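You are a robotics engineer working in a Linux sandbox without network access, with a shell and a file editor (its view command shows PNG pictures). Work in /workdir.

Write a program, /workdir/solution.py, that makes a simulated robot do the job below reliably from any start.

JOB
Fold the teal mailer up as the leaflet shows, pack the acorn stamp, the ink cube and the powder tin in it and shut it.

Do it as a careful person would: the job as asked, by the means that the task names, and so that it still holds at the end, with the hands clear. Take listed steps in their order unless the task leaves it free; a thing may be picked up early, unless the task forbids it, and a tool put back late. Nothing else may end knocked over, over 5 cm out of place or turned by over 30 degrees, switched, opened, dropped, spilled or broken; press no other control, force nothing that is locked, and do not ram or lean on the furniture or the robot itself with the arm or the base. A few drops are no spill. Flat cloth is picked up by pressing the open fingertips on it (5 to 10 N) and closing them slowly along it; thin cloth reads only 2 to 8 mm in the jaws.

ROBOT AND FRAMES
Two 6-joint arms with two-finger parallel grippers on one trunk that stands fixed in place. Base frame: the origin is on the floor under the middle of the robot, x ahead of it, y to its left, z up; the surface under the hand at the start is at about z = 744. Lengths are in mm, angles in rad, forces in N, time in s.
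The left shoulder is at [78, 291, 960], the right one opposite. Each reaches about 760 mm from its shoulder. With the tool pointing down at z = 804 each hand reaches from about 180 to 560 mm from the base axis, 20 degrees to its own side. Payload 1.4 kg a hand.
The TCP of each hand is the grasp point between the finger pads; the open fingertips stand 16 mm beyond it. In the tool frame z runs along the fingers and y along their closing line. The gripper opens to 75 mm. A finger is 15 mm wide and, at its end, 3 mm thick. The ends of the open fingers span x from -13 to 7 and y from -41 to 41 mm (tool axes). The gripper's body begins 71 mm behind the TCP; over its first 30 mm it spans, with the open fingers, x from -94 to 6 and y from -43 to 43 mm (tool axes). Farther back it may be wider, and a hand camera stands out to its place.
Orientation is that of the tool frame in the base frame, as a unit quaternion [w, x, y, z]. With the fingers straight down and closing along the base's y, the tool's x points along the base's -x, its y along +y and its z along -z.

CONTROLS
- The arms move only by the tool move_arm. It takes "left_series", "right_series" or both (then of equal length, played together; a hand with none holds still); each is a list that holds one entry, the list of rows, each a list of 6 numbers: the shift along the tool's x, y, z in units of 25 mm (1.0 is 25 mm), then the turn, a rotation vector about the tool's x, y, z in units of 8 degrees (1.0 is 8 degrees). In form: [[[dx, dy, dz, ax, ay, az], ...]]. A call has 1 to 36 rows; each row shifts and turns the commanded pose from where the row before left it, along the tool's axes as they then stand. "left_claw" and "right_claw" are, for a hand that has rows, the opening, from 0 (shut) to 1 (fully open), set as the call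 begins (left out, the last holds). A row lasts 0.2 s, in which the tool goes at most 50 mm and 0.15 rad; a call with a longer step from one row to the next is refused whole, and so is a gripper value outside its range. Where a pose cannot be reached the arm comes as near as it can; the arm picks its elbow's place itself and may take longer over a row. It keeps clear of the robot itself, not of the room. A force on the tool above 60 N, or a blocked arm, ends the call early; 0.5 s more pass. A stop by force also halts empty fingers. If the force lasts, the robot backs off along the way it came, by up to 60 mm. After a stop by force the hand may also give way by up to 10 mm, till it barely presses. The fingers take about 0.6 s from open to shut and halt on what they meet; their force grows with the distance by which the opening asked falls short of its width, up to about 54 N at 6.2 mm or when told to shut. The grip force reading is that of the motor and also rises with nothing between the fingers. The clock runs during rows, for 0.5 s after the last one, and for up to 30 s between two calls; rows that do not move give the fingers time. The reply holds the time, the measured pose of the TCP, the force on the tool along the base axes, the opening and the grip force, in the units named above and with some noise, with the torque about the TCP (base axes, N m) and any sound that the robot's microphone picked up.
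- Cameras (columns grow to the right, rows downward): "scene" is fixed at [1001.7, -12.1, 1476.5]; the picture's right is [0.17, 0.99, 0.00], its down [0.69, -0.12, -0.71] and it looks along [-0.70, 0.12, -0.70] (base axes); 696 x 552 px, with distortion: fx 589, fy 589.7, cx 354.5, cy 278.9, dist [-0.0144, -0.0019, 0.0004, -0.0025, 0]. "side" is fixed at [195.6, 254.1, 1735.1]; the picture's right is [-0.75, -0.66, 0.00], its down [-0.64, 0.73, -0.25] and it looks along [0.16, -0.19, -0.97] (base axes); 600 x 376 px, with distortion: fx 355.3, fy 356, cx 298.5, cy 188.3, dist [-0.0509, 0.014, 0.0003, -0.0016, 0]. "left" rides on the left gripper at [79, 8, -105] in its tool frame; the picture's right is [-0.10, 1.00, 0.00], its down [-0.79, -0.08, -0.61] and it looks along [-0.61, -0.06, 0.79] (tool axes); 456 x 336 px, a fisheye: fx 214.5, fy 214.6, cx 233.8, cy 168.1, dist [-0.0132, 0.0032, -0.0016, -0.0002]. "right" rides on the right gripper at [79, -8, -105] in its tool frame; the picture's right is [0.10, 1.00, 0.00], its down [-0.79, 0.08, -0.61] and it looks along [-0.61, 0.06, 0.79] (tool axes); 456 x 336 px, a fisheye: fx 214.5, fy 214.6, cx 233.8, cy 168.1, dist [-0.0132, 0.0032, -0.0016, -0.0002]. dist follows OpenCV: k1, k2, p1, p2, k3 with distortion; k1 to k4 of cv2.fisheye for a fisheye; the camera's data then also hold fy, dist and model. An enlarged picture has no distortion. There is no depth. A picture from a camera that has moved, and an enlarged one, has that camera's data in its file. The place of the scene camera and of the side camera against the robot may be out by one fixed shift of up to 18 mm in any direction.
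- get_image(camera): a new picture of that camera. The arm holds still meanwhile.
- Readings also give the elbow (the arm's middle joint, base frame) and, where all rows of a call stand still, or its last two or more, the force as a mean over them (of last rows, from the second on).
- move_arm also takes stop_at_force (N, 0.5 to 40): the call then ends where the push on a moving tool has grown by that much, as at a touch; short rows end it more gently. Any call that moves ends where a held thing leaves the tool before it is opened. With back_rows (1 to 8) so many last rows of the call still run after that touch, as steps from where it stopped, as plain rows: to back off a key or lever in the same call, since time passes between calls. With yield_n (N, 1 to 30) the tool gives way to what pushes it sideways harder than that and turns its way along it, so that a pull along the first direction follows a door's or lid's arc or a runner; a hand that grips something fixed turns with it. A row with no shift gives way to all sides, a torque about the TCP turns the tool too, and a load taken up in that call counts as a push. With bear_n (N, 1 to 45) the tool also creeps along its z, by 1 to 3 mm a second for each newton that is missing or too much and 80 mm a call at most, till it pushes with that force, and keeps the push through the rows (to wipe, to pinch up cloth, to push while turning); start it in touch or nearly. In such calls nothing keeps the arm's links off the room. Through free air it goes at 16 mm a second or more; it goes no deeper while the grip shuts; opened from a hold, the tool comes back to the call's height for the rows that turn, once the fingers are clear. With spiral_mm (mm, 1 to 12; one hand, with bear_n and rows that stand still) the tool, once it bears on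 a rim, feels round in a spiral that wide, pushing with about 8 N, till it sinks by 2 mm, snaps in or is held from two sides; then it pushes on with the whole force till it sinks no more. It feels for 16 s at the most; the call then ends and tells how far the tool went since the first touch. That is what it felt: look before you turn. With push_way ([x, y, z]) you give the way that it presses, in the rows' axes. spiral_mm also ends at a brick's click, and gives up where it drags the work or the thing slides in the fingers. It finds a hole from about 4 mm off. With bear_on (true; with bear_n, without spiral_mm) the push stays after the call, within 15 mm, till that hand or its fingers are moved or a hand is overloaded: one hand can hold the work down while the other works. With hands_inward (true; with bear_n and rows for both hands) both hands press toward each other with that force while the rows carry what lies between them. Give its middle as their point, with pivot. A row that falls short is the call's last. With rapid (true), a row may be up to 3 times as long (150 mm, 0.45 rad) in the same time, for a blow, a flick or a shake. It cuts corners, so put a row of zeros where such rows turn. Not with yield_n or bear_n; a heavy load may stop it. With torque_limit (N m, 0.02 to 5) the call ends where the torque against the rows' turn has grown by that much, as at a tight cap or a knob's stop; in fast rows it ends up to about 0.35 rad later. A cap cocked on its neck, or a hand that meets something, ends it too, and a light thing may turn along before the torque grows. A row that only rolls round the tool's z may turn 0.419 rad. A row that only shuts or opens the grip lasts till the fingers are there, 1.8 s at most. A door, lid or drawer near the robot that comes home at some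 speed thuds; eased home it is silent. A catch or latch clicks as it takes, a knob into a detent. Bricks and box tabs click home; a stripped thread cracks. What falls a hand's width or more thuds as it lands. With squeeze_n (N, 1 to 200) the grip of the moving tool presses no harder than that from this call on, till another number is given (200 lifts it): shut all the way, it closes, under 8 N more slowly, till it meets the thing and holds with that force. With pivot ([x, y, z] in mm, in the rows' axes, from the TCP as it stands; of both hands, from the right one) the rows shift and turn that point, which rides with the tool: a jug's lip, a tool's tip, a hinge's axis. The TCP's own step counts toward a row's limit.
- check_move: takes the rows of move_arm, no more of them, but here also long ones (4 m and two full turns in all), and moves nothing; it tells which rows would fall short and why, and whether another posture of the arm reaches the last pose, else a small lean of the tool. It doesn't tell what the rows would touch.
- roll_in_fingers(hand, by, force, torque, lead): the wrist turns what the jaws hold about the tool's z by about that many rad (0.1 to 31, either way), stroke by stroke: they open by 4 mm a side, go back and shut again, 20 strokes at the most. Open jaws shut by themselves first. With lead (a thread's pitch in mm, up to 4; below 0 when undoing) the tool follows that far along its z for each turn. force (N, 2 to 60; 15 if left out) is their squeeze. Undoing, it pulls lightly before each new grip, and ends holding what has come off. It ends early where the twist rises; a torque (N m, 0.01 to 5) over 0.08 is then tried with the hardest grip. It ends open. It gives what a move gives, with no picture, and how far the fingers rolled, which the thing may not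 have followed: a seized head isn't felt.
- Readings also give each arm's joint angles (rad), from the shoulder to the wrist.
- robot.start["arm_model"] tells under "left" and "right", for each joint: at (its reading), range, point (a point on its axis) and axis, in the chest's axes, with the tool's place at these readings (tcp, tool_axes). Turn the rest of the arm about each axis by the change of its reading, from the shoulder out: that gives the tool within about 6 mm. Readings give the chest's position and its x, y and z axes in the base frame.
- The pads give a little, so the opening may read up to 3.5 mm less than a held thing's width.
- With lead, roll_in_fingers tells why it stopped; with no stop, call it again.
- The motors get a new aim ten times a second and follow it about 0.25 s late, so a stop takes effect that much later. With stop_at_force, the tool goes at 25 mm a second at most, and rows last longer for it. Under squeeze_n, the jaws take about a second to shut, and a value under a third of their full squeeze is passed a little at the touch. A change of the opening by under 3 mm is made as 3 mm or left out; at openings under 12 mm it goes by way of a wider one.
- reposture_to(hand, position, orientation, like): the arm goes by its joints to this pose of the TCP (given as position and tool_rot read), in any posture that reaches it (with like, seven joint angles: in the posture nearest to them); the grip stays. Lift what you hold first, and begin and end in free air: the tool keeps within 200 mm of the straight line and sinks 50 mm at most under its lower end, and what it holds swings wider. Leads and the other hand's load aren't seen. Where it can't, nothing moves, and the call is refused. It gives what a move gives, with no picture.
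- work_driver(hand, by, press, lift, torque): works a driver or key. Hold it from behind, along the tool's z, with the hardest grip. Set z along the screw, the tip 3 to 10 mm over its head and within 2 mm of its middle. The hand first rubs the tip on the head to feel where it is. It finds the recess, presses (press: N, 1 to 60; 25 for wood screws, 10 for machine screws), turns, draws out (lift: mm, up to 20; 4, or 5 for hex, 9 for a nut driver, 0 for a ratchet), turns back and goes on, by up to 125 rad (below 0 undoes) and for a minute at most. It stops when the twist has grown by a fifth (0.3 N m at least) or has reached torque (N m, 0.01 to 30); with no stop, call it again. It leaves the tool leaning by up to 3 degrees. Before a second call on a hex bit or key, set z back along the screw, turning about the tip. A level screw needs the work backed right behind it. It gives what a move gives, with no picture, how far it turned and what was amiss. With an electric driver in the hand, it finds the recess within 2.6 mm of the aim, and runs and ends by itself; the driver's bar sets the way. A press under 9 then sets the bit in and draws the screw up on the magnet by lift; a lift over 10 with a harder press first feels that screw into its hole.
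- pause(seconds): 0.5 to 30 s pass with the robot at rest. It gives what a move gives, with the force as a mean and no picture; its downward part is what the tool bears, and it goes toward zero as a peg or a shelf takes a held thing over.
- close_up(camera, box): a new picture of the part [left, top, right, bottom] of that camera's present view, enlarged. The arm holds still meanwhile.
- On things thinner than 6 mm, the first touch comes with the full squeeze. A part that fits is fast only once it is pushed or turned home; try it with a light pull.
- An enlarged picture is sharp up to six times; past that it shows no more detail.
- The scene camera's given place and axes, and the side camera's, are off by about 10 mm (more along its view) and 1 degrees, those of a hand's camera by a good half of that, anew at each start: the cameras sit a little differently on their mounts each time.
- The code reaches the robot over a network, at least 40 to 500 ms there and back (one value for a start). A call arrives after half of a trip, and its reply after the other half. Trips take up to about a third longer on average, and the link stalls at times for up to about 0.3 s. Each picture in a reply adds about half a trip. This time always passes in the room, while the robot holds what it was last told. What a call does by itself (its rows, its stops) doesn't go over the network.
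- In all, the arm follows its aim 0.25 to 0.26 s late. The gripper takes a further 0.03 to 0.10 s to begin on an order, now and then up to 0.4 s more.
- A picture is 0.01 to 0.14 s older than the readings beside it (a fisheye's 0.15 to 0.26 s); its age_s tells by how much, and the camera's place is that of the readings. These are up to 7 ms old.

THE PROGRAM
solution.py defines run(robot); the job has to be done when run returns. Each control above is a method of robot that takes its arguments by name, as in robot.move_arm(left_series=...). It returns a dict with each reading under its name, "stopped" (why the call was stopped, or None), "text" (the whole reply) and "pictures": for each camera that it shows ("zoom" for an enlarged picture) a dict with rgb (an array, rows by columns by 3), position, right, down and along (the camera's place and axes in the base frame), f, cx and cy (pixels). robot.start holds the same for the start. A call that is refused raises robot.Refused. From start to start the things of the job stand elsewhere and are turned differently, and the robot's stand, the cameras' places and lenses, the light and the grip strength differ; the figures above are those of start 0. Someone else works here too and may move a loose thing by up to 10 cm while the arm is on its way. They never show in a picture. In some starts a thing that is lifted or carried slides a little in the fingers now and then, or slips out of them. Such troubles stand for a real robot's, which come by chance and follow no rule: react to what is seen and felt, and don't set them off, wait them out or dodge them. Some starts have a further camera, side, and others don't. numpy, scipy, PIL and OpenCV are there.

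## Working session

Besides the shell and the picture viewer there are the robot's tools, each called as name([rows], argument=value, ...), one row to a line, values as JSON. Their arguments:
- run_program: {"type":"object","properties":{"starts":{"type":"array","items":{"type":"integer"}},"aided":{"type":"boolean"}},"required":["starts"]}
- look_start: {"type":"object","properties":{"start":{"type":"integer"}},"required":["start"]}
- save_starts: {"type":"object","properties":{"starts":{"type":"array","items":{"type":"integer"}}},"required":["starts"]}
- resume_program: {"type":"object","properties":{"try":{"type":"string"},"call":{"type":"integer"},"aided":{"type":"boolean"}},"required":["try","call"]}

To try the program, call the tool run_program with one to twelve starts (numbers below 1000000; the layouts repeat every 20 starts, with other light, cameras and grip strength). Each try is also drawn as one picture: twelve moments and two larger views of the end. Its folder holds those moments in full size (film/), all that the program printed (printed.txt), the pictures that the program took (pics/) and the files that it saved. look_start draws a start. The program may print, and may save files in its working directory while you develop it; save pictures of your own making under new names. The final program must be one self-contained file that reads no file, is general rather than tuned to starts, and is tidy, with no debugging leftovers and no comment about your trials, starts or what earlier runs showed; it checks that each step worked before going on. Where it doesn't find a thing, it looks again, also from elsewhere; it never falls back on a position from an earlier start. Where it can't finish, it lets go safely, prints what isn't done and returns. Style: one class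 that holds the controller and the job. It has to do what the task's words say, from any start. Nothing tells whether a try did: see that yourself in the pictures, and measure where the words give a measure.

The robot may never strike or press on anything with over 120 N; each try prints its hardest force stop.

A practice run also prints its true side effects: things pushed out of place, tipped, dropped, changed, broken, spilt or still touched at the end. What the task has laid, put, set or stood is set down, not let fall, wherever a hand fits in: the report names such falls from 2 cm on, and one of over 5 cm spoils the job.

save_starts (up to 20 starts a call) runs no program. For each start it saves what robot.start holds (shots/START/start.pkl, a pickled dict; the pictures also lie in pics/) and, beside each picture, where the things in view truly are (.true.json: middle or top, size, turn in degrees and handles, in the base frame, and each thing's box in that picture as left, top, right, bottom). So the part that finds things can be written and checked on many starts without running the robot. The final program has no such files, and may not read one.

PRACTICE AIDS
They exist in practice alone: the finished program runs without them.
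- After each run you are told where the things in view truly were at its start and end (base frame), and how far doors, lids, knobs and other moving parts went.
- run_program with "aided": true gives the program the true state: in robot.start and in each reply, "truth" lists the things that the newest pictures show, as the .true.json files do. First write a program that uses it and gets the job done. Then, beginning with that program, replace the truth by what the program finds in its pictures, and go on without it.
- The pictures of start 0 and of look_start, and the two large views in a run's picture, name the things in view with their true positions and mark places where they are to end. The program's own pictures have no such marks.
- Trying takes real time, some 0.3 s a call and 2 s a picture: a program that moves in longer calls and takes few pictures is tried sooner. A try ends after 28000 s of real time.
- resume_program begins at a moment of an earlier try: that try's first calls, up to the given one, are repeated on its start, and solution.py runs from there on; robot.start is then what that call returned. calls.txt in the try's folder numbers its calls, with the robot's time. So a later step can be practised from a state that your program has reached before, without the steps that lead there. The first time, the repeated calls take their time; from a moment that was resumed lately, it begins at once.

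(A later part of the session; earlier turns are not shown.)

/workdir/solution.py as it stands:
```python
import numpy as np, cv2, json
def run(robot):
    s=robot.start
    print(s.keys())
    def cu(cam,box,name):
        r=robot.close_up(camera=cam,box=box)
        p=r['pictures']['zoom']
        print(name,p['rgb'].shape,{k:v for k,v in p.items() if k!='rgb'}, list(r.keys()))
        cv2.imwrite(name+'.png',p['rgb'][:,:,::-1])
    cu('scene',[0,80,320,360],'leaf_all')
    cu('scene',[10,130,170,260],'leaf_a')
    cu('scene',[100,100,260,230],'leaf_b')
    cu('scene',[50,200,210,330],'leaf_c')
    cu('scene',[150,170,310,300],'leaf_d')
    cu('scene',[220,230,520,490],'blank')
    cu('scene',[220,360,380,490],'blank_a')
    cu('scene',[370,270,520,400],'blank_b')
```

View /workdir/v/rect.png

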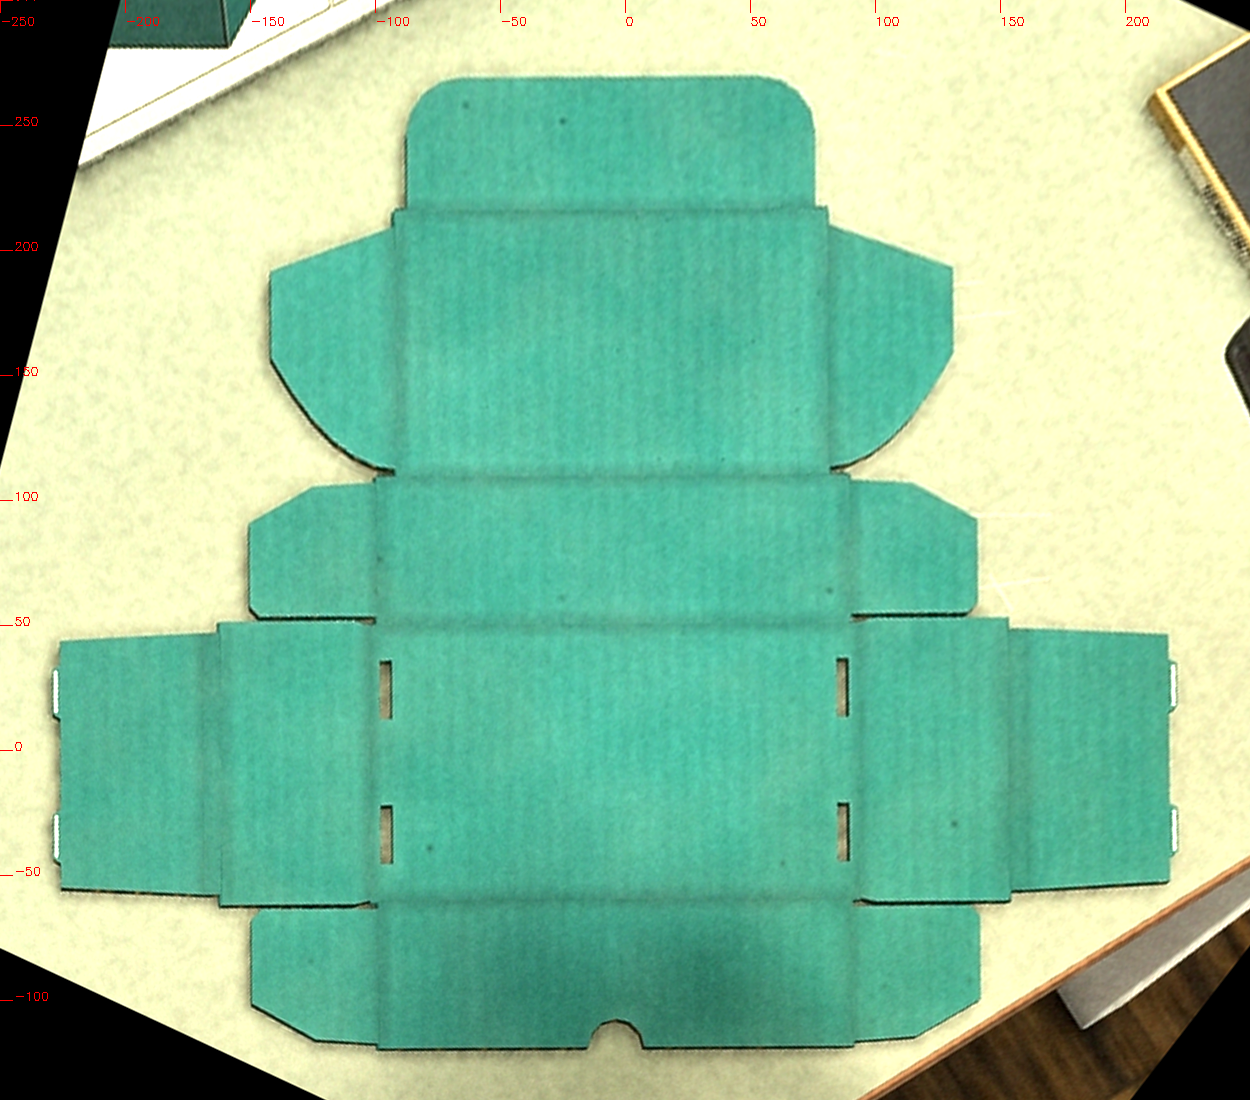

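```bash
cd /workdir
cat > dev/kin.py <<'E'
import numpy as np
from scipy.spatial.transform import Rotation as Rot

def rotv(v): return Rot.from_rotvec(v).as_matrix()
def logr(R): return Rot.from_matrix(R).as_rotvec()
def quat(q): return Rot.from_quat([q[1],q[2],q[3],q[0]]).as_matrix()
def axrot(a,t):
    K=np.array([[0,-a[2],a[1]],[a[2],0,-a[0]],[-a[1],a[0],0]])
    return np.eye(3)+np.sin(t)*K+(1-np.cos(t))*K@K
class Arm:
    def __init__(s,m,chest):
        i=[0,1,3,4,5,6]
        s.at=np.array(m['at'])[i];s.rng=np.array(m['range'])[i]
        s.pt=np.array(m['point'])[i]+chest;s.ax=np.array(m['axis'])[i];s.ax/=np.linalg.norm(s.ax,axis=1)[:,None]
        s.tcp=np.array(m['tcp'])+chest
        s.R0=Rot.from_matrix(np.array(m['tool_axes']).T).as_matrix()
    def fk(s,q,full=False):
        R=np.eye(3);t=np.zeros(3);P=[];A=[]
        for k in range(6):
            P.append(R@s.pt[k]+t);A.append(R@s.ax[k])
            Q=axrot(s.ax[k],q[k]-s.at[k])
            t=t+R@(s.pt[k]-Q@s.pt[k]);R=R@Q
        p=R@s.tcp+t
        if full: return p,R@s.R0,np.array(P),np.array(A)
        return p,R@s.R0
    def jac(s,q):
        p,R,P,A=s.fk(q,True)
        return p,R,np.vstack([np.cross(A,p-P).T,A.T])
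    def ik(s,p,R,q,n=40):
        q=np.array(q,float)
        for _ in range(n):
            p0,R0,J=s.jac(q)
            e=np.r_[p-p0,200*logr(R@R0.T)];J[3:]*=200
            if np.linalg.norm(e)<.05: break
            d=np.linalg.solve(J.T@J+100*np.eye(6),J.T@e)
            d*=min(1,.5/np.abs(d).max())
            q=np.clip(q+d,s.rng[:,0],s.rng[:,1])
        p0,R0=s.fk(q)
        return q,np.linalg.norm(np.r_[p-p0,200*logr(R@R0.T)])
E
cat > dev/e1.py <<'E'
import cv2,os
def run(robot):
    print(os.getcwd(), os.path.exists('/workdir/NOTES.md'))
    s=robot.start
    def show(r,h,tag=''):
        print(tag,r['clock'],r[h+'_position'],np.degrees(logr(quat(r[h+'_tool_rot'])@quat(s[h+'_tool_rot']).T)).round(1),r[h+'_force'],r[h+'_finger_gap'],r['stopped'],list(r['pictures']))
    show(s,'left')
    Z=[0]*6
    r=robot.move_arm(left_series=[[Z]]);show(r,'left','zero');print(r['text'])
    r=robot.move_arm(left_series=[[Z]]);show(r,'left','zero')
    for i in range(3):
        r=robot.move_arm(left_series=[[[-1,0,0,0,0,0]]*2]);show(r,'left','fw50')
        r=robot.move_arm(left_series=[[Z]]);show(r,'left','zero')
    for i in range(3):
        r=robot.move_arm(left_series=[[[0,0,1,0,0,0]]*2]);show(r,'left','dn50')
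    for i in range(6):
        r=robot.move_arm(left_series=[[[0,0,-.08,0,0,0]]]);show(r,'left','up2')
    for i in range(6):
        r=robot.move_arm(left_series=[[[0,.08,0,0,0,0]]]);show(r,'left','y2')
    for i in range(6):
        r=robot.move_arm(left_series=[[[.08,0,0,0,0,0]]]);show(r,'left','x2')
    r=robot.check_move(left_series=[[[-10,0,0,0,0,0]]]);print(r['text'])
    r=robot.close_up(camera='scene',box=[380,130,540,260])
    r=robot.move_arm(left_series=[[[0,0,0,0,0,2.8]]*4],left_claw=0);show(r,'left','roll')
    r=robot.close_up(camera='scene',box=[380,130,540,260])
    r=robot.get_image(camera='left');print(r['text'],r.keys())
E
cat dev/kin.py dev/e1.py > solution.py
```

```text
(no output)
```

run_program(starts=[0], aided=true)

```text
start 0: the program ran to its end; ended at 29 s after 34 calls; force stops 0; side effects: none; picture: runs/004_start0/film.png
truly, at the start (base frame, mm): teal mailer middle [340.0, 232.0, 746.0], turned -64.0 degrees; acorn stamp middle [431.0, -208.0, 763.0], turned -124.0 degrees; teal mailer inside top [343.0, 234.0, 747.0], turned -64.0 degrees; ink cube middle [370.0, -162.0, 761.0], turned -138.0 degrees; powder tin middle [315.0, -108.0, 761.0], turned -120.0 degrees; teal mailer front wall middle [265.0, 196.0, 746.0], turned to 0.0 degrees (shut 90.0, open 0.0); teal mailer right front ear middle [317.0, 92.0, 746.0], turned to -0.0 degrees (shut 90.0, open 0.0); teal mailer right outer wall middle [395.0, 120.0, 746.0], turned to -0.0 degrees (shut 90.0, open 0.0); teal mailer right wall top middle [409.0, 91.0, 746.0], turned to 0.0 degrees (shut 90.0, open 0.0); teal mailer left front ear middle [215.0, 301.0, 746.0], turned to -0.0 degrees (shut 90.0, open 0.0); teal mailer right inner wall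 middle [423.0, 63.0, 746.0], turned to 0.0 degrees (shut 90.0, open 0.0); teal mailer back wall middle [414.0, 269.0, 746.0], turned to -0.0 degrees (shut 90.0, open 0.0); teal mailer right back ear middle [464.0, 164.0, 746.0], turned to 0.0 degrees (shut 90.0, open 0.0); teal mailer left outer wall middle [285.0, 345.0, 746.0], turned to -0.0 degrees (shut 90.0, open 0.0); stamp set parts board middle [372.0, -159.0, 748.0], turned -130.0 degrees; teal mailer left wall top middle [270.0, 374.0, 746.0], turned to 0.0 degrees (shut 90.0, open 0.0)
truly, at the end (base frame, mm): teal mailer middle [340.0, 232.0, 746.0], turned -64.0 degrees; acorn stamp middle [431.0, -208.0, 763.0], turned -124.0 degrees; teal mailer inside top [343.0, 234.0, 747.0], turned -64.0 degrees; ink cube middle [370.0, -162.0, 761.0], turned -138.0 degrees; powder tin middle [315.0, -108.0, 761.0], turned -120.0 degrees; teal mailer right back ear middle [464.0, 164.0, 746.0], turned to 0.0 degrees (shut 90.0, open 0.0); teal mailer right outer wall middle [395.0, 120.0, 746.0], turned to -0.0 degrees (shut 90.0, open 0.0); teal mailer right wall top middle [409.0, 91.0, 746.0], turned to 0.0 degrees (shut 90.0, open 0.0); teal mailer back wall middle [414.0, 269.0, 746.0], turned to -0.0 degrees (shut 90.0, open 0.0); teal mailer right inner wall middle [423.0, 63.0, 746.0], turned to 0.0 degrees (shut 90.0, open 0.0); teal mailer right lid wing middle [534.0, 210.0, 746.0], turned to 0.0 degrees (shut 90.0, open 0.0); teal mailer right front ear middle [317.0, 92.0, 746.0], turned to -0.0 degrees (shut 90.0, open 0.0); teal mailer lid middle [487.0, 305.0, 746.0], turned to -0.0 degrees (shut 90.0, open 0.0); teal mailer front wall middle [265.0, 196.0, 746.0], turned to 0.0 degrees (shut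 90.0, open 0.0); teal mailer left back ear middle [362.0, 373.0, 746.0], turned to 0.0 degrees (shut 90.0, open 0.0); teal mailer left outer wall middle [285.0, 345.0, 746.0], turned to -0.0 degrees (shut 90.0, open 0.0)
truly, parts that move: teal mailer front wall turns from 90 (shut) to 0 (open) degrees: 0 at the start, 0 to 0 on the way, 0 at the end; teal mailer right front ear turns from 90 (shut) to 0 (open) degrees: -0 at the start, -0 to -0 on the way, -0 at the end; teal mailer right outer wall turns from 90 (shut) to 0 (open) degrees: -0 at the start, -0 to -0 on the way, -0 at the end; teal mailer right wall top turns from 90 (shut) to 0 (open) degrees: 0 at the start, 0 to 0 on the way, 0 at the end; teal mailer left front ear turns from 90 (shut) to 0 (open) degrees: -0 at the start, -0 to -0 on the way, -0 at the end; teal mailer right inner wall turns from 90 (shut) to 0 (open) degrees: 0 at the start, 0 to 0 on the way, 0 at the end; teal mailer back wall turns from 90 (shut) to 0 (open) degrees: -0 at the start, -0 to -0 on the way, -0 at the end; teal mailer right back ear turns from 90 (shut) to 0 (open) degrees: 0 at the start, 0 to 0 on the way, 0 at the end
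[0.0, 1.0, 0.0], [0.0, 0.0, 1.0]]
zero 1.8 [293.0, 160.0, 977.9] [0. 0. 0.] [0.5, -0.9, 0.3] 74.9 None []
fw50 2.8 [344.2, 162.4, 979.4] [-0.  -0.1  0.2] [-4.1, 1.6, -2.0] 74.9 None []
zero 3.7 [344.6, 162.2, 979.6] [-0.  -0.2  0.2] [-1.4, 0.3, -0.7] 74.9 None []
fw50 4.8 [393.4, 160.5, 978.6] [ 0.1 -0.1  0.2] [-5.1, 0.3, -1.3] 74.9 None []
zero 5.7 [393.8, 160.3, 978.6] [ 0.1 -0.2  0.2] [-3.1, 0.6, -0.8] 74.9 None []
fw50 6.8 [425.9, 161.1, 978.1] [ 0.1 -0.2  0.2] [-4.0, 1.5, -2.0] 74.9 None []
zero 7.7 [426.0, 161.0, 978.1] [ 0.1 -0.2  0.2] [-3.5, 0.3, -1.1] 74.9 None []
dn50 8.8 [425.4, 160.8, 927.9] [ 0.1 -0.   0.2] [3.9, -1.9, 1.4] 74.9 None []
dn50 9.8 [427.5, 163.0, 879.1] [ 0.1 -0.1  0.2] [2.5, -2.0, 0.1] 74.9 None []
dn50 10.9 [429.6, 162.2, 828.1] [ 0.1 -0.1  0.2] [-1.6, 0.1, 0.7] 74.9 None []
up2 11.8 [428.2, 162.3, 828.5] [0.2 0.1 0.2] [4.4, -1.8, 0.0] 74.9 None []
up2 12.7 [427.9, 162.5, 830.0] [0.2 0.1 0.2] [0.6, -0.2, -0.7] 74.9 None []
up2 13.6 [427.2, 161.8, 832.0] [ 0.1 -0.  -0. ] [2.4, -0.4, -0.6] 74.9 None []
up2 14.5 [426.6, 161.8, 833.9] [ 0.2 -0.  -0. ] [1.1, -0.8, -0.9] 74.9 None []
up2 15.3 [426.6, 161.7, 836.2] [0.2 0.1 0. ] [0.5, 0.9, -0.7] 74.9 None []
up2 16.2 [427.9, 161.6, 839.3] [ 0.1 -0.1  0.1] [-2.5, 1.2, -0.9] 74.9 None []
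y2 17.1 [427.4, 162.1, 839.1] [ 0.1 -0.   0.1] [3.1, -0.1, -0.1] 74.9 None []
y2 18.0 [426.5, 164.7, 838.7] [0.2 0.1 0.1] [3.4, -1.2, 0.8] 74.9 None []
y2 18.9 [426.1, 167.5, 838.5] [0.2 0.2 0.2] [2.6, -1.7, 0.9] 74.9 None []
y2 19.8 [426.4, 169.3, 839.1] [0.2 0.1 0.2] [3.5, -0.4, 0.4] 74.9 None []
y2 20.7 [426.1, 171.3, 838.5] [0.2 0.1 0.2] [2.2, -0.4, -0.7] 74.9 None []
y2 21.5 [426.2, 173.3, 838.0] [0.2 0.2 0.1] [2.1, -1.4, -0.3] 74.9 None []
x2 22.4 [424.3, 173.3, 838.4] [0.2 0.2 0.1] [3.1, -0.3, -0.2] 74.9 None []
x2 23.3 [422.1, 173.7, 837.9] [0.2 0.1 0. ] [4.3, -0.9, -0.8] 74.9 None []
x2 24.2 [419.9, 174.0, 838.1] [0.2 0.1 0. ] [3.9, -1.3, 0.1] 74.9 None []
x2 25.1 [417.8, 174.0, 838.3] [ 0.2  0.2 -0.1] [3.3, -0.9, -0.3] 74.9 None []
x2 26.0 [416.3, 174.0, 839.0] [ 0.2  0.2 -0.1] [2.5, -0.2, -0.3] 74.9 None []
x2 26.9 [413.6, 173.6, 838.2] [ 0.2  0.2 -0.1] [2.6, -0.3, -0.5] 74.9 None []
left hand would fall short: row 1 (row 1: joint 4 at its end (1 is at the shoulder); short by 141.0 mm and 0.0 rad; no clear posture reaches the last pose from here)
roll 28.8 [414.3, 173.3, 838.7] [  0.3   0.1 -89.4] [5.0, -1.3, 0.2] 0.0 None []
taken dict_keys(['stopped', 'text', 'taken', 'truth', 'pictures'])
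```

```bash
cd /workdir && head -30 runs/004_start0/printed.txt | cut -c1-200; ls runs/004_start0/pics; python3 - <<'E'
import cv2,numpy as np,glob
f=sorted(glob.glob('runs/004_start0/pics/*zoom.png'))
l=cv2.imread(sorted(glob.glob('runs/004_start0/pics/*left.png'))[-1])
l=cv2.resize(l,None,fx=549/336,fy=549/336)
cv2.imwrite('v/a.png',np.hstack([cv2.convertScaleAbs(cv2.imread(x),alpha=1.8) for x in f]+[l]))
E
```

```text
/workdir/runs/004_start0 True
 0.0 [293.0, 160.0, 977.9] [0. 0. 0.] [-0.6, 0.2, 0.8] 74.9 None ['scene', 'right', 'left', 'side']
zero 0.9 [293.0, 160.0, 977.9] [0. 0. 0.] [0.8, -0.4, 0.4] 74.9 None []
clock: 0.9
left_position: [293.0, 160.0, 977.9]
left_tool_rot: [0.0, 0.002, 1.0, 0.001]
left_force: [0.8, -0.4, 0.4]
left_mean force: [0.28, -0.25, 0.09]
left_ft_torque: [0.02, -0.01, 0.03]
left_finger_gap: 74.9
left_finger_force: 0.0
left_joint angles: [0.469, 0.147, 0.0, 1.677, 1.319, 1.573, 0.466]
left_elbow: [111.8, 274.0, 1221.1]
right_position: [257.3, -91.0, 1019.5]
right_tool_rot: [-0.001, -0.002, 1.0, -0.002]
right_force: [-0.1, 0.4, -0.4]
right_mean force: [-0.1, -0.02, -0.27]
right_ft_torque: [-0.03, 0.01, 0.0]
right_finger_gap: 74.9
right_finger_force: 0.1
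right_joint angles: [0.714, 0.195, 0.0, 1.452, 1.497, 1.571, 0.71]
right_elbow: [114.1, -253.1, 1219.0]
left joints allow a turn about the tool's z of: [2.618, -1.571]
chest position: [-0.0, -0.0, 960.0]
chest axes: [[1.0, 0.0, 0.0], [0.0, 1.0, 0.0], [0.0, 0.0, 1.0]]
zero 1.8 [293.0, 160.0, 977.9] [0. 0. 0.] [0.5, -0.9, 0.3] 74.9 None []
fw50 2.8 [344.2, 162.4, 979.4] [-0.  -0.1  0.2] [-4.1, 1.6, -2.0] 74.9 None []
zero 3.7 [344.6, 162.2, 979.6] [-0.  -0.2  0.2] [-1.4, 0.3, -0.7] 74.9 None []
fw50 4.8 [393.4, 160.5, 978.6] [ 0.1 -0.1  0.2] [-5.1, 0.3, -1.3] 74.9 None []
zero 5.7 [393.8, 160.3, 978.6] [ 0.1 -0.2  0.2] [-3.1, 0.6, -0.8] 74.9 None []
000_left.json
000_left.png
000_right.json
000_right.png
000_scene.json
000_scene.png
000_side.json
000_side.png
036_zoom.json
036_zoom.png
038_zoom.json
038_zoom.png
039_left.json
039_left.png
```

View /workdir/v/a.png

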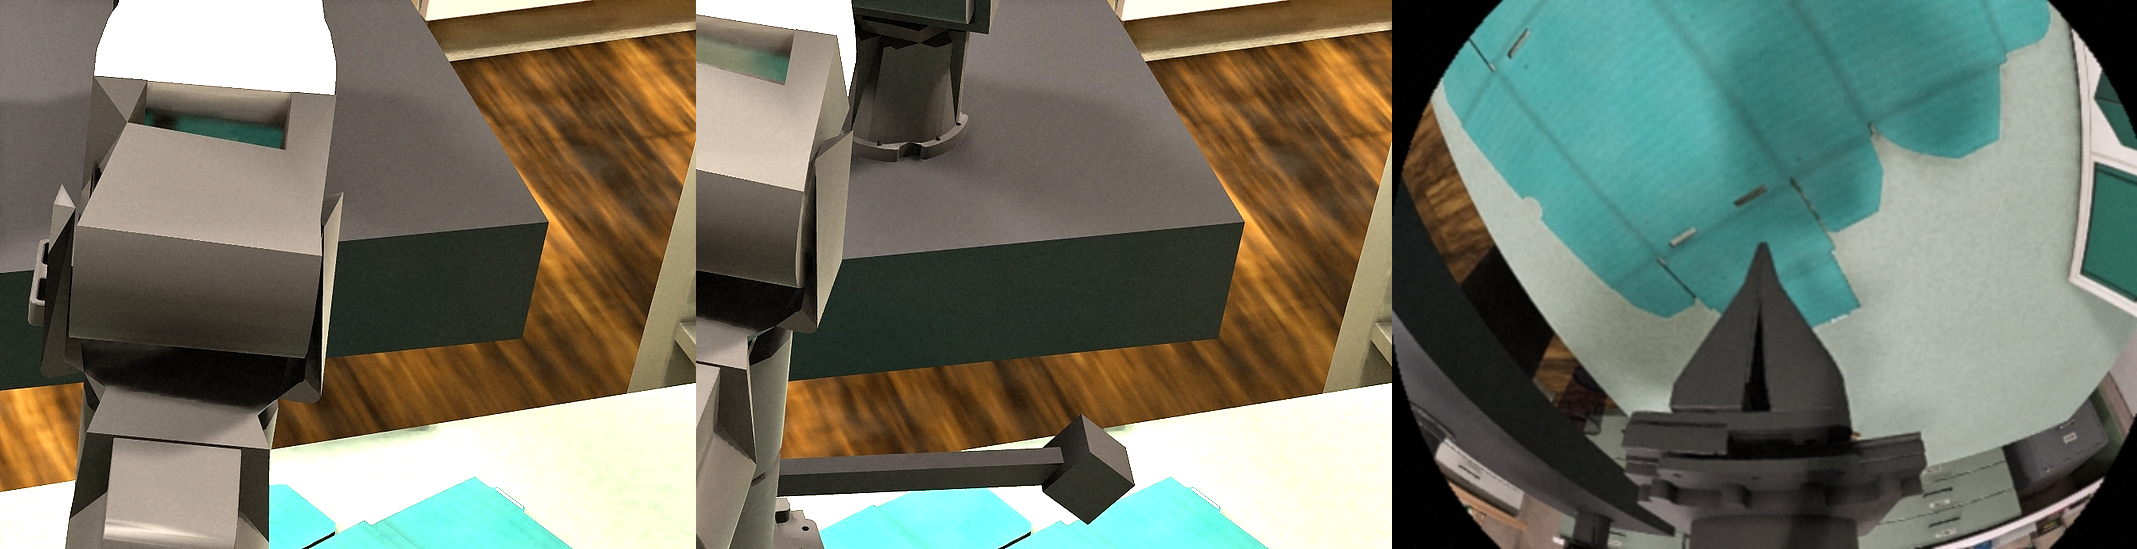

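```bash
cd /workdir && cat > dev/lib.py <<'E'
import numpy as np, cv2, pickle, os
from kin import *
np.set_printoptions(precision=1,suppress=True,linewidth=200)
def unit(v): v=np.array(v,float); return v/np.linalg.norm(v)
def frame(z,x=None,y=None):
    z=unit(z)
    if x is not None: x=unit(np.array(x,float)-z*np.dot(x,z)); y=np.cross(z,x)
    else: y=unit(np.array(y,float)-z*np.dot(y,z)); x=np.cross(y,z)
    return np.column_stack([x,y,z])
def project(c,P):
    P=np.atleast_2d(P)-c['position']
    x,y,z=P@c['right'],P@c['down'],P@c['along']
    m=c.get('model');d=c.get('dist')
    if m=='fisheye':
        r=np.hypot(x,y)+1e-9;t=np.arctan2(r,z);t2=t*t
        k=t*(1+t2*(d[0]+t2*(d[1]+t2*(d[2]+t2*d[3]))))/r
        a,b=x*k,y*k
    else:
        a,b=x/z,y/z
        if m=='radial':
            r2=a*a+b*b;k=1+r2*(d[0]+r2*(d[1]+r2*d[4]))
            a,b=a*k+2*d[2]*a*b+d[3]*(r2+2*a*a),b*k+d[2]*(r2+2*b*b)+2*d[3]*a*b
    return np.column_stack([c['f']*a+c['cx'],c.get('fy',c['f'])*b+c['cy']])
H=('left','right')
class Ctl:
    def __init__(s,robot,start=None):
        s.r=robot;st=start or robot.start;s.start=st;s.last=dict(robot.start)
        s.arm={h:Arm(st['arm_model'][h],np.array(st['chest position'])) for h in H}
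        s.cmd={h:s.pose(h) for h in H};s.n=0;s.truth={};s.note(robot.start);s.ns=0
    def __getstate__(s):
        d=dict(s.__dict__);d.pop('r');return d
    def note(s,r):
        for k,v in r.items():
            if k!='pictures': s.last[k]=v
        for t in r.get('truth') or []: s.truth[t['name'].replace('teal mailer','').strip()]=t
    def call(s,name,**k):
        r=getattr(s.r,name)(**k);s.n+=1;s.note(r);return r
    def pose(s,h): return np.array(s.last[h+'_position']),quat(s.last[h+'_tool_rot'])
    def q(s,h): return np.array(s.last[h+'_joint angles'])[[0,1,3,4,5,6]]
    def F(s,h): return np.array(s.last[h+'_force'])
    def interp(s,h,way,v,w):
        p,R=s.cmd[h];out=[]
        for p1,R1 in way:
            p1=np.array(p1,float);R1=R if R1 is None else R1
            d=logr(R1@R.T);n=max(1,int(np.ceil(max(np.linalg.norm(p1-p)/v,np.linalg.norm(d)/w)-1e-6)))
            out+=[(p+(p1-p)*i/n,rotv(d*i/n)@R) for i in range(1,n+1)];p,R=p1,R1
        return out
    def move(s,left=None,right=None,v=30,w=.13,claw=None,**kw):
        paths={h:s.interp(h,x,v,w) for h,x in(('left',left),('right',right)) if x is not None}
        n=max(map(len,paths.values()))
        for h,P in paths.items():
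            P+=[P[-1]]*(n-len(P))
            q=s.q(h);bad=0
            for p,R in P:
                q,e=s.arm[h].ik(p,R,q);bad=max(bad,e)
            if bad>1: print('!! unreachable',h,round(bad,1),np.round(q,2).tolist())
        for i in range(0,n,36):
            a=dict(kw)
            for h,P in paths.items():
                p,R=s.cmd[h];rows=[]
                for p1,R1 in P[i:i+36]:
                    rows.append(np.r_[R.T@(p1-p)/25,np.degrees(logr(R.T@R1))/8].tolist());p,R=p1,R1
                a[h+'_series']=[rows];s.cmd[h]=(p,R)
                if claw is not None: a[h+'_claw']=claw[h] if isinstance(claw,dict) else claw
            r=s.call('move_arm',**a)
            if r['stopped']:
                for h in paths: s.cmd[h]=s.pose(h)
                break
        return r
    def go(s,h,p,R=None,**k): return s.move(**{h:[(p,R)]},**k)
    def rel(s,h,d,**k): return s.go(h,s.cmd[h][0]+np.array(d,float),**k)
    def show(s,h,tag=''):
        p,R=s.pose(h)
        print(f'[{s.n}] {tag} t={s.last["clock"]}',h,p,'err',p-s.cmd[h][0],np.degrees(logr(R@s.cmd[h][1].T)),'F',s.F(h),'gap',s.last[h+'_finger_gap'],s.last['stopped'] or '')
    def cam(s,name):
        c=s.start['pictures'][name]
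        if name in H:
            p0,R0=np.array(s.start[name+'_position']),quat(s.start[name+'_tool_rot']);p,R=s.pose(name);Q=R@R0.T
            c=dict(c,position=p+Q@(c['position']-p0),right=Q@c['right'],down=Q@c['down'],along=Q@c['along'])
        return c
    def zoom(s,name,P,rad,tag=None):
        c=s.cam(name);u,v=project(c,P)[0];r=rad*c['f']/np.linalg.norm(P-c['position'])
        hh,ww=c['rgb'].shape[:2];a=r*ww/hh
        b=[int(max(0,u-a)),int(max(0,v-r)),int(min(ww,u+a)),int(min(hh,v+r))]
        z=s.call('close_up',camera=name,box=b)['pictures']['zoom']
        if tag: s.save(z,tag)
        return z
    def image(s,name,tag=None):
        z=s.call('get_image',camera=name)['pictures'][name]
        if tag: s.save(z,tag)
        return z
    def save(s,z,tag):
        s.ns+=1;cv2.imwrite(f's{s.ns:03d}_{tag}.png',z['rgb'][:,:,::-1])
        pickle.dump((z,dict(s.last)),open(f's{s.ns:03d}_{tag}.pkl','wb'))
E
cat > dev/mont.py <<'E'
import sys,glob,cv2,numpy as np,os
# usage: mont.py [run|-] [pattern] [cols] [width] [gamma]
a=sys.argv[1:]+[None]*5
run=sorted(glob.glob('/workdir/runs/*'),key=lambda x:int(os.path.basename(x).split('_')[0]))[-1] if a[0] in(None,'-') else glob.glob(f'/workdir/runs/{a[0]}_*')[0]
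fs=sorted(f for p in (a[1] or 's*').split(',') for f in glob.glob(f'{run}/{p}.png'));cols=int(a[2] or 3);W=int(a[3] or 520);g=float(a[4] or .75)
ims=[]
for f in fs:
    im=cv2.imread(f);k=min(W/im.shape[1],W*.78/im.shape[0]);im=cv2.resize(im,None,fx=k,fy=k,interpolation=cv2.INTER_AREA if k<1 else cv2.INTER_CUBIC)
    im=(255*(im/255)**g).astype('u1');o=np.zeros((int(W*.78)+1,W+1,3),'u1');o[:im.shape[0],:im.shape[1]]=im
    cv2.putText(o,os.path.basename(f)[:-4],(3,14),0,.5,(0,0,255),2);ims.append(o)
cols=min(cols,len(ims))
while len(ims)%cols: ims.append(0*ims[0])
cv2.imwrite('/workdir/v/a.png',np.vstack([np.hstack(ims[i:i+cols]) for i in range(0,len(ims),cols)]));print(run,len(fs))
E
cat > solution.py <<'E'
import sys
sys.path.insert(0,'/workdir/dev')
from exp import run
E
cat > dev/reach.py <<'E'
import pickle
from lib import *
s=pickle.load(open('/workdir/shots/0/start.pkl','rb'))
A={h:Arm(s['arm_model'][h],np.array(s['chest position'])) for h in H}
if __name__=='__main__':
    cam=s['pictures']['scene']['position']
    p=np.array([450,60,980.]);d=unit(cam-p)
    for nm,R in (('y to cam',frame(np.cross(d,[0,0,1.])*1+np.array([.3,0,-.5])*0,y=d)),('y-',frame(np.cross(d,[0,0,1.]),y=-d)),('x',frame(np.cross(d,[0,0,1.]),x=d)),('x-',frame(np.cross(d,[0,0,1.]),x=-d))):
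        print(nm,R[:,2],A['left'].ik(p,R,A['left'].at,100))
    for h in H:
      print(h,'tool down reach: max z (tcp) for radius from j1 axis; min z')
      for r in range(100,650,50):
        ok=[z for z in range(740,1100,10) if A[h].ik(np.array([60+r,300*(1 if h=='left' else -1),z]),frame([0,0,-1],x=[-1,0,0]),A[h].at)[1]<1]
        print(r,(ok[0],ok[-1]) if ok else None,end='; ')
      print();break
E
cd dev && python3 reach.py
```

```text
y to cam [-0.1 -1.   0. ] (array([ 0.2,  0.5,  2.1, -1. ,  0.1, -0.7]), np.float64(0.035233149896191))
y- [-0.1 -1.   0. ] (array([ 0.2,  0.8,  1.9, -0.9,  0. ,  2.1]), np.float64(32.935685467469774))
x [-0.1 -1.   0. ] (array([0.2, 0.6, 1.8, 0.6, 0. , 2.1]), np.float64(95.1559453173105))
x- [-0.1 -1.   0. ] (array([ 0.2,  0.7,  1.8, -0.9,  0. ,  0.8]), np.float64(0.0392433450535243))
left tool down reach: max z (tcp) for radius from j1 axis; min z
100 (740, 1000); 150 (740, 1020); 200 (740, 1030); 250 (740, 1030); 300 (740, 1020); 350 (740, 1000); 400 (740, 960); 450 (740, 900); 500 None; 550 None; 600 None; 
```

```bash
cd /workdir && cat > dev/exp.py <<'E'
from lib import *
def run(robot):
    c=Ctl(robot)
    cam=robot.start['pictures']['scene']['position']
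    c.go('right',[200,-350,1000])
    p=np.array([450,60,980.]);d=unit(cam-p);z=unit(np.cross(d,[0,0,1.])+np.array([0,0,0]))
    z=unit(z+0.35*np.cross(d,z)*np.sign(np.cross(d,z)[2])*-1)
    print(z)
    for nm,R in (('side',frame(z,y=d)),('back',frame(z,x=-d))):
        c.go('left',p,R,claw=0);c.show('left',nm)
        P,R1=c.pose('left')
        c.zoom('scene',P-R1[:,2]*80-R1[:,0]*20,130,nm+'_all')
        c.zoom('scene',P-R1[:,2]*25,55,nm+'_tip')
    c.go('left',p,R,claw=1);P,R1=c.pose('left')
    c.zoom('scene',P-R1[:,2]*80-R1[:,0]*20,130,nm+'_all')
    c.zoom('scene',P-R1[:,2]*25,55,nm+'_tip')
E
```

```text
(no output)
```

run_program(starts=[0], aided=true)

```text
start 0: the program ran to its end; ended at 13 s after 10 calls; force stops 0; side effects: none; picture: runs/005_start0/film.png
truly, at the start (base frame, mm): teal mailer middle [340.0, 232.0, 746.0], turned -64.0 degrees; acorn stamp middle [431.0, -208.0, 763.0], turned -124.0 degrees; teal mailer inside top [343.0, 234.0, 747.0], turned -64.0 degrees; ink cube middle [370.0, -162.0, 761.0], turned -138.0 degrees; powder tin middle [315.0, -108.0, 761.0], turned -120.0 degrees; teal mailer front wall middle [265.0, 196.0, 746.0], turned to 0.0 degrees (shut 90.0, open 0.0); teal mailer right front ear middle [317.0, 92.0, 746.0], turned to -0.0 degrees (shut 90.0, open 0.0); teal mailer right outer wall middle [395.0, 120.0, 746.0], turned to -0.0 degrees (shut 90.0, open 0.0); teal mailer right wall top middle [409.0, 91.0, 746.0], turned to 0.0 degrees (shut 90.0, open 0.0); teal mailer left front ear middle [215.0, 301.0, 746.0], turned to -0.0 degrees (shut 90.0, open 0.0); teal mailer right inner wall middle [423.0, 63.0, 746.0], turned to 0.0 degrees (shut 90.0, open 0.0); teal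 mailer back wall middle [414.0, 269.0, 746.0], turned to -0.0 degrees (shut 90.0, open 0.0); teal mailer right back ear middle [464.0, 164.0, 746.0], turned to 0.0 degrees (shut 90.0, open 0.0); teal mailer left outer wall middle [285.0, 345.0, 746.0], turned to -0.0 degrees (shut 90.0, open 0.0); stamp set parts board middle [372.0, -159.0, 748.0], turned -130.0 degrees; teal mailer left wall top middle [270.0, 374.0, 746.0], turned to 0.0 degrees (shut 90.0, open 0.0)
truly, at the end (base frame, mm): teal mailer middle [340.0, 232.0, 746.0], turned -64.0 degrees; acorn stamp middle [431.0, -208.0, 763.0], turned -124.0 degrees; teal mailer inside top [343.0, 234.0, 747.0], turned -64.0 degrees; ink cube middle [370.0, -162.0, 761.0], turned -138.0 degrees; powder tin middle [315.0, -108.0, 761.0], turned -120.0 degrees; teal mailer right inner wall middle [423.0, 63.0, 746.0], turned to 0.0 degrees (shut 90.0, open 0.0); teal mailer right wall top middle [409.0, 91.0, 746.0], turned to 0.0 degrees (shut 90.0, open 0.0); teal mailer right outer wall middle [395.0, 120.0, 746.0], turned to -0.0 degrees (shut 90.0, open 0.0); teal mailer right back ear middle [464.0, 164.0, 746.0], turned to 0.0 degrees (shut 90.0, open 0.0); teal mailer right front ear middle [317.0, 92.0, 746.0], turned to -0.0 degrees (shut 90.0, open 0.0); teal mailer right lid wing middle [534.0, 210.0, 746.0], turned to 0.0 degrees (shut 90.0, open 0.0); teal mailer back wall middle [414.0, 269.0, 746.0], turned to -0.0 degrees (shut 90.0, open 0.0); teal mailer front wall middle [265.0, 196.0, 746.0], turned to 0.0 degrees (shut 90.0, open 0.0); stamp set parts board middle [372.0, -159.0, 748.0], turned -130.0 degrees; teal mailer lid middle [487.0, 305.0, 746.0], turned to -0.0 degrees (shut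 90.0, open 0.0); teal mailer tuck flap middle [557.0, 339.0, 746.0], turned to -0.0 degrees (shut 90.0, open 0.0)
truly, parts that move: teal mailer front wall turns from 90 (shut) to 0 (open) degrees: 0 at the start, 0 to 0 on the way, 0 at the end; teal mailer right front ear turns from 90 (shut) to 0 (open) degrees: -0 at the start, -0 to -0 on the way, -0 at the end; teal mailer right outer wall turns from 90 (shut) to 0 (open) degrees: -0 at the start, -0 to -0 on the way, -0 at the end; teal mailer right wall top turns from 90 (shut) to 0 (open) degrees: 0 at the start, 0 to 0 on the way, 0 at the end; teal mailer left front ear turns from 90 (shut) to 0 (open) degrees: -0 at the start, -0 to -0 on the way, -0 at the end; teal mailer right inner wall turns from 90 (shut) to 0 (open) degrees: 0 at the start, 0 to 0 on the way, 0 at the end; teal mailer back wall turns from 90 (shut) to 0 (open) degrees: -0 at the start, -0 to -0 on the way, -0 at the end; teal mailer right back ear turns from 90 (shut) to 0 (open) degrees: 0 at the start, 0 to 0 on the way, 0 at the end
[ 0.1 -1.  -0.2]
[2] side t=7.0 left [449.7  60.6 979.2] err [-0.3  0.6 -0.8] [-0.1  0.4  0.4] F [-1.8 -0.6  0.9] gap 0.0 
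[5] back t=10.8 left [449.9  59.8 980.1] err [-0.1 -0.2  0.1] [ 0.1 -0.3 -0. ] F [-5.2 -0.6 -0.3] gap 0.0
```

```bash
cd /workdir && python3 dev/mont.py - 's*' 3 660 .55
```

```text
/workdir/runs/005_start0 6
```

View /workdir/v/a.png

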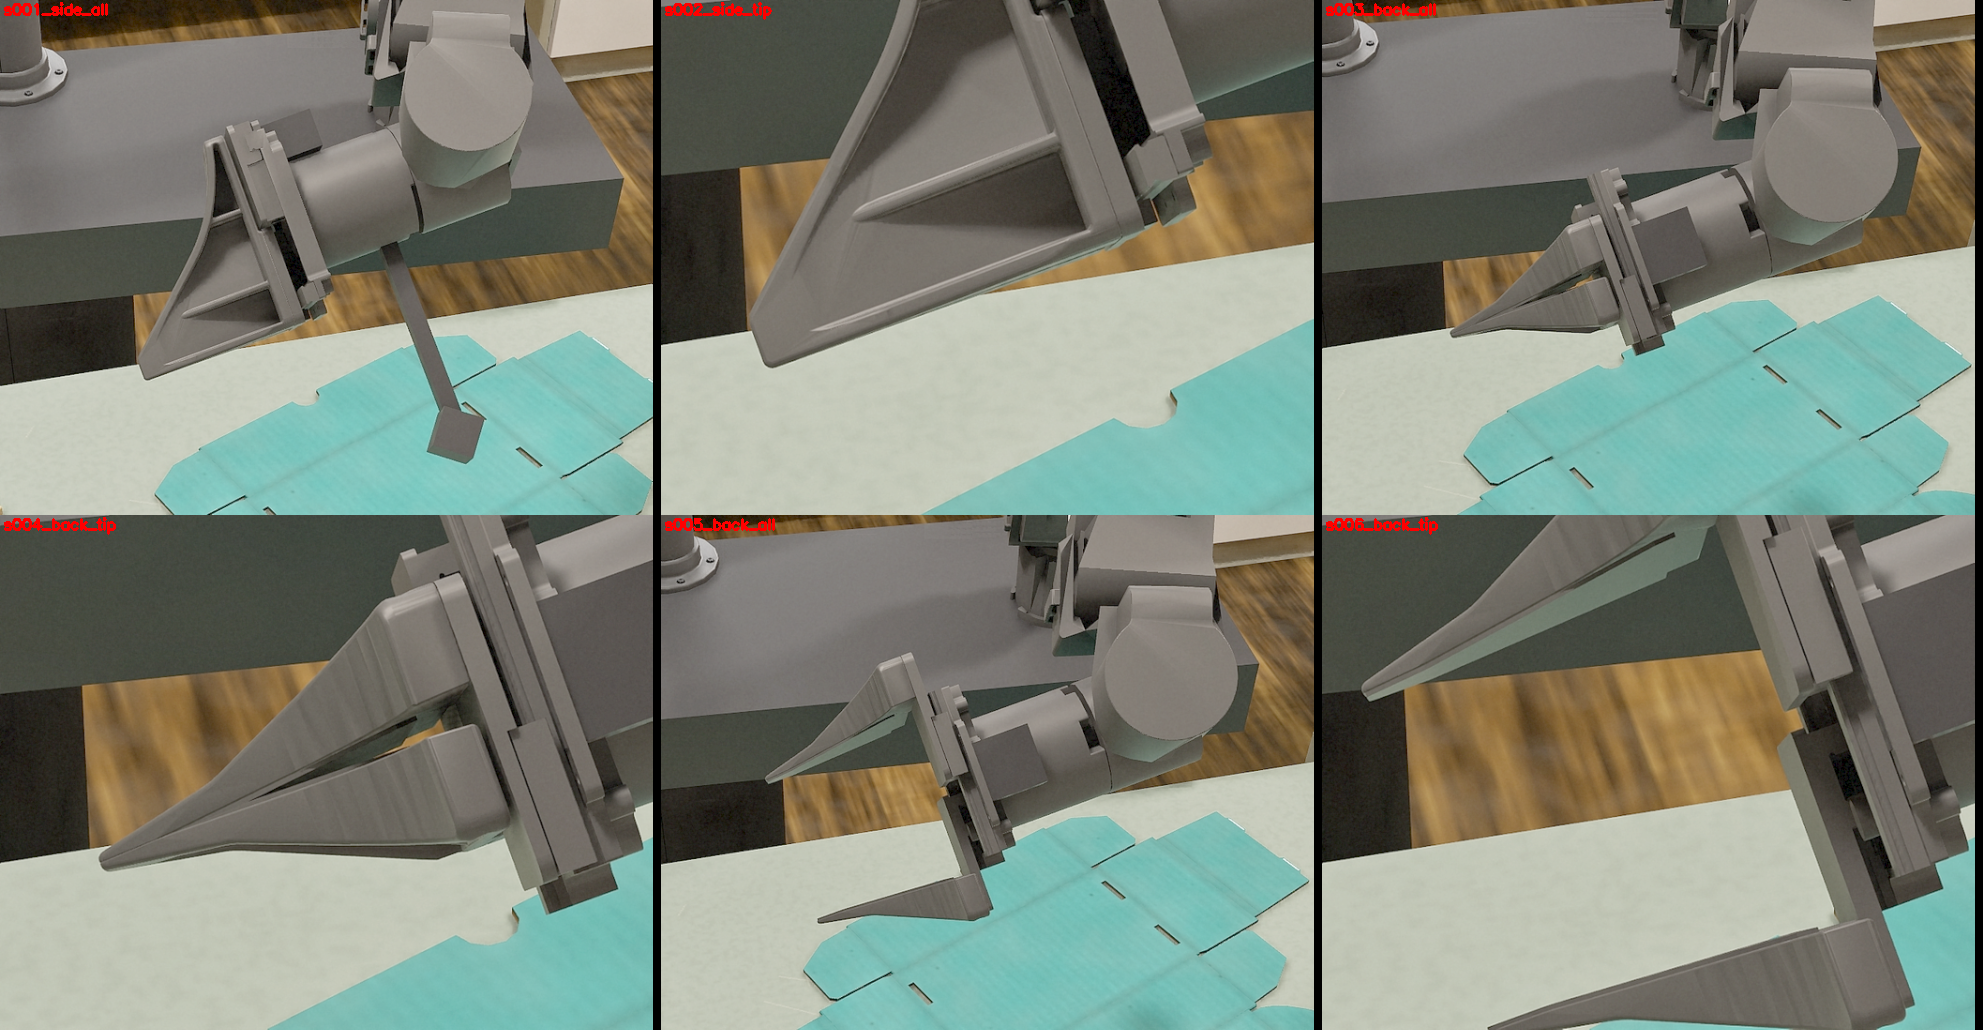

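```bash
cd /workdir && cat > dev/rg.py <<'E'
from lib import *
out=[]
for f,ax,off in(('s001_side_all',0,(0,0,0)),('s003_back_all',1,(0,0,0))):
    z,l=pickle.load(open(f'/workdir/runs/005_start0/{f}.pkl','rb'))
    p=np.array(l['left_position']);R=quat(l['left_tool_rot'])
    S=3.2
    A,Z=np.meshgrid(np.arange(-130,110,1/S),np.arange(-230,40,1/S))
    P=p+A[...,None]*R[:,ax]+Z[...,None]*R[:,2]
    uv=project(z,P.reshape(-1,3)).reshape(*A.shape,2).astype('f4')
    o=cv2.remap(z['rgb'][:,:,::-1],uv[...,0],uv[...,1],cv2.INTER_CUBIC);o=(255*(o/255)**.55).astype('u1')
    for a in range(-120,110,20):
        cv2.line(o,(int((a+130)*S),0),(int((a+130)*S),2000),(0,0,255),1);cv2.putText(o,str(a),(int((a+130)*S),12),0,.4,(0,0,255))
    for a in range(-220,40,20):
        cv2.line(o,(0,int((a+230)*S)),(2000,int((a+230)*S)),(0,0,255),1);cv2.putText(o,str(a),(0,int((a+230)*S)),0,.4,(0,0,255))
    out.append(o)
cv2.imwrite('/workdir/v/a.png',np.hstack(out))
E
cd dev && python3 rg.py
```

```text
(no output)
```

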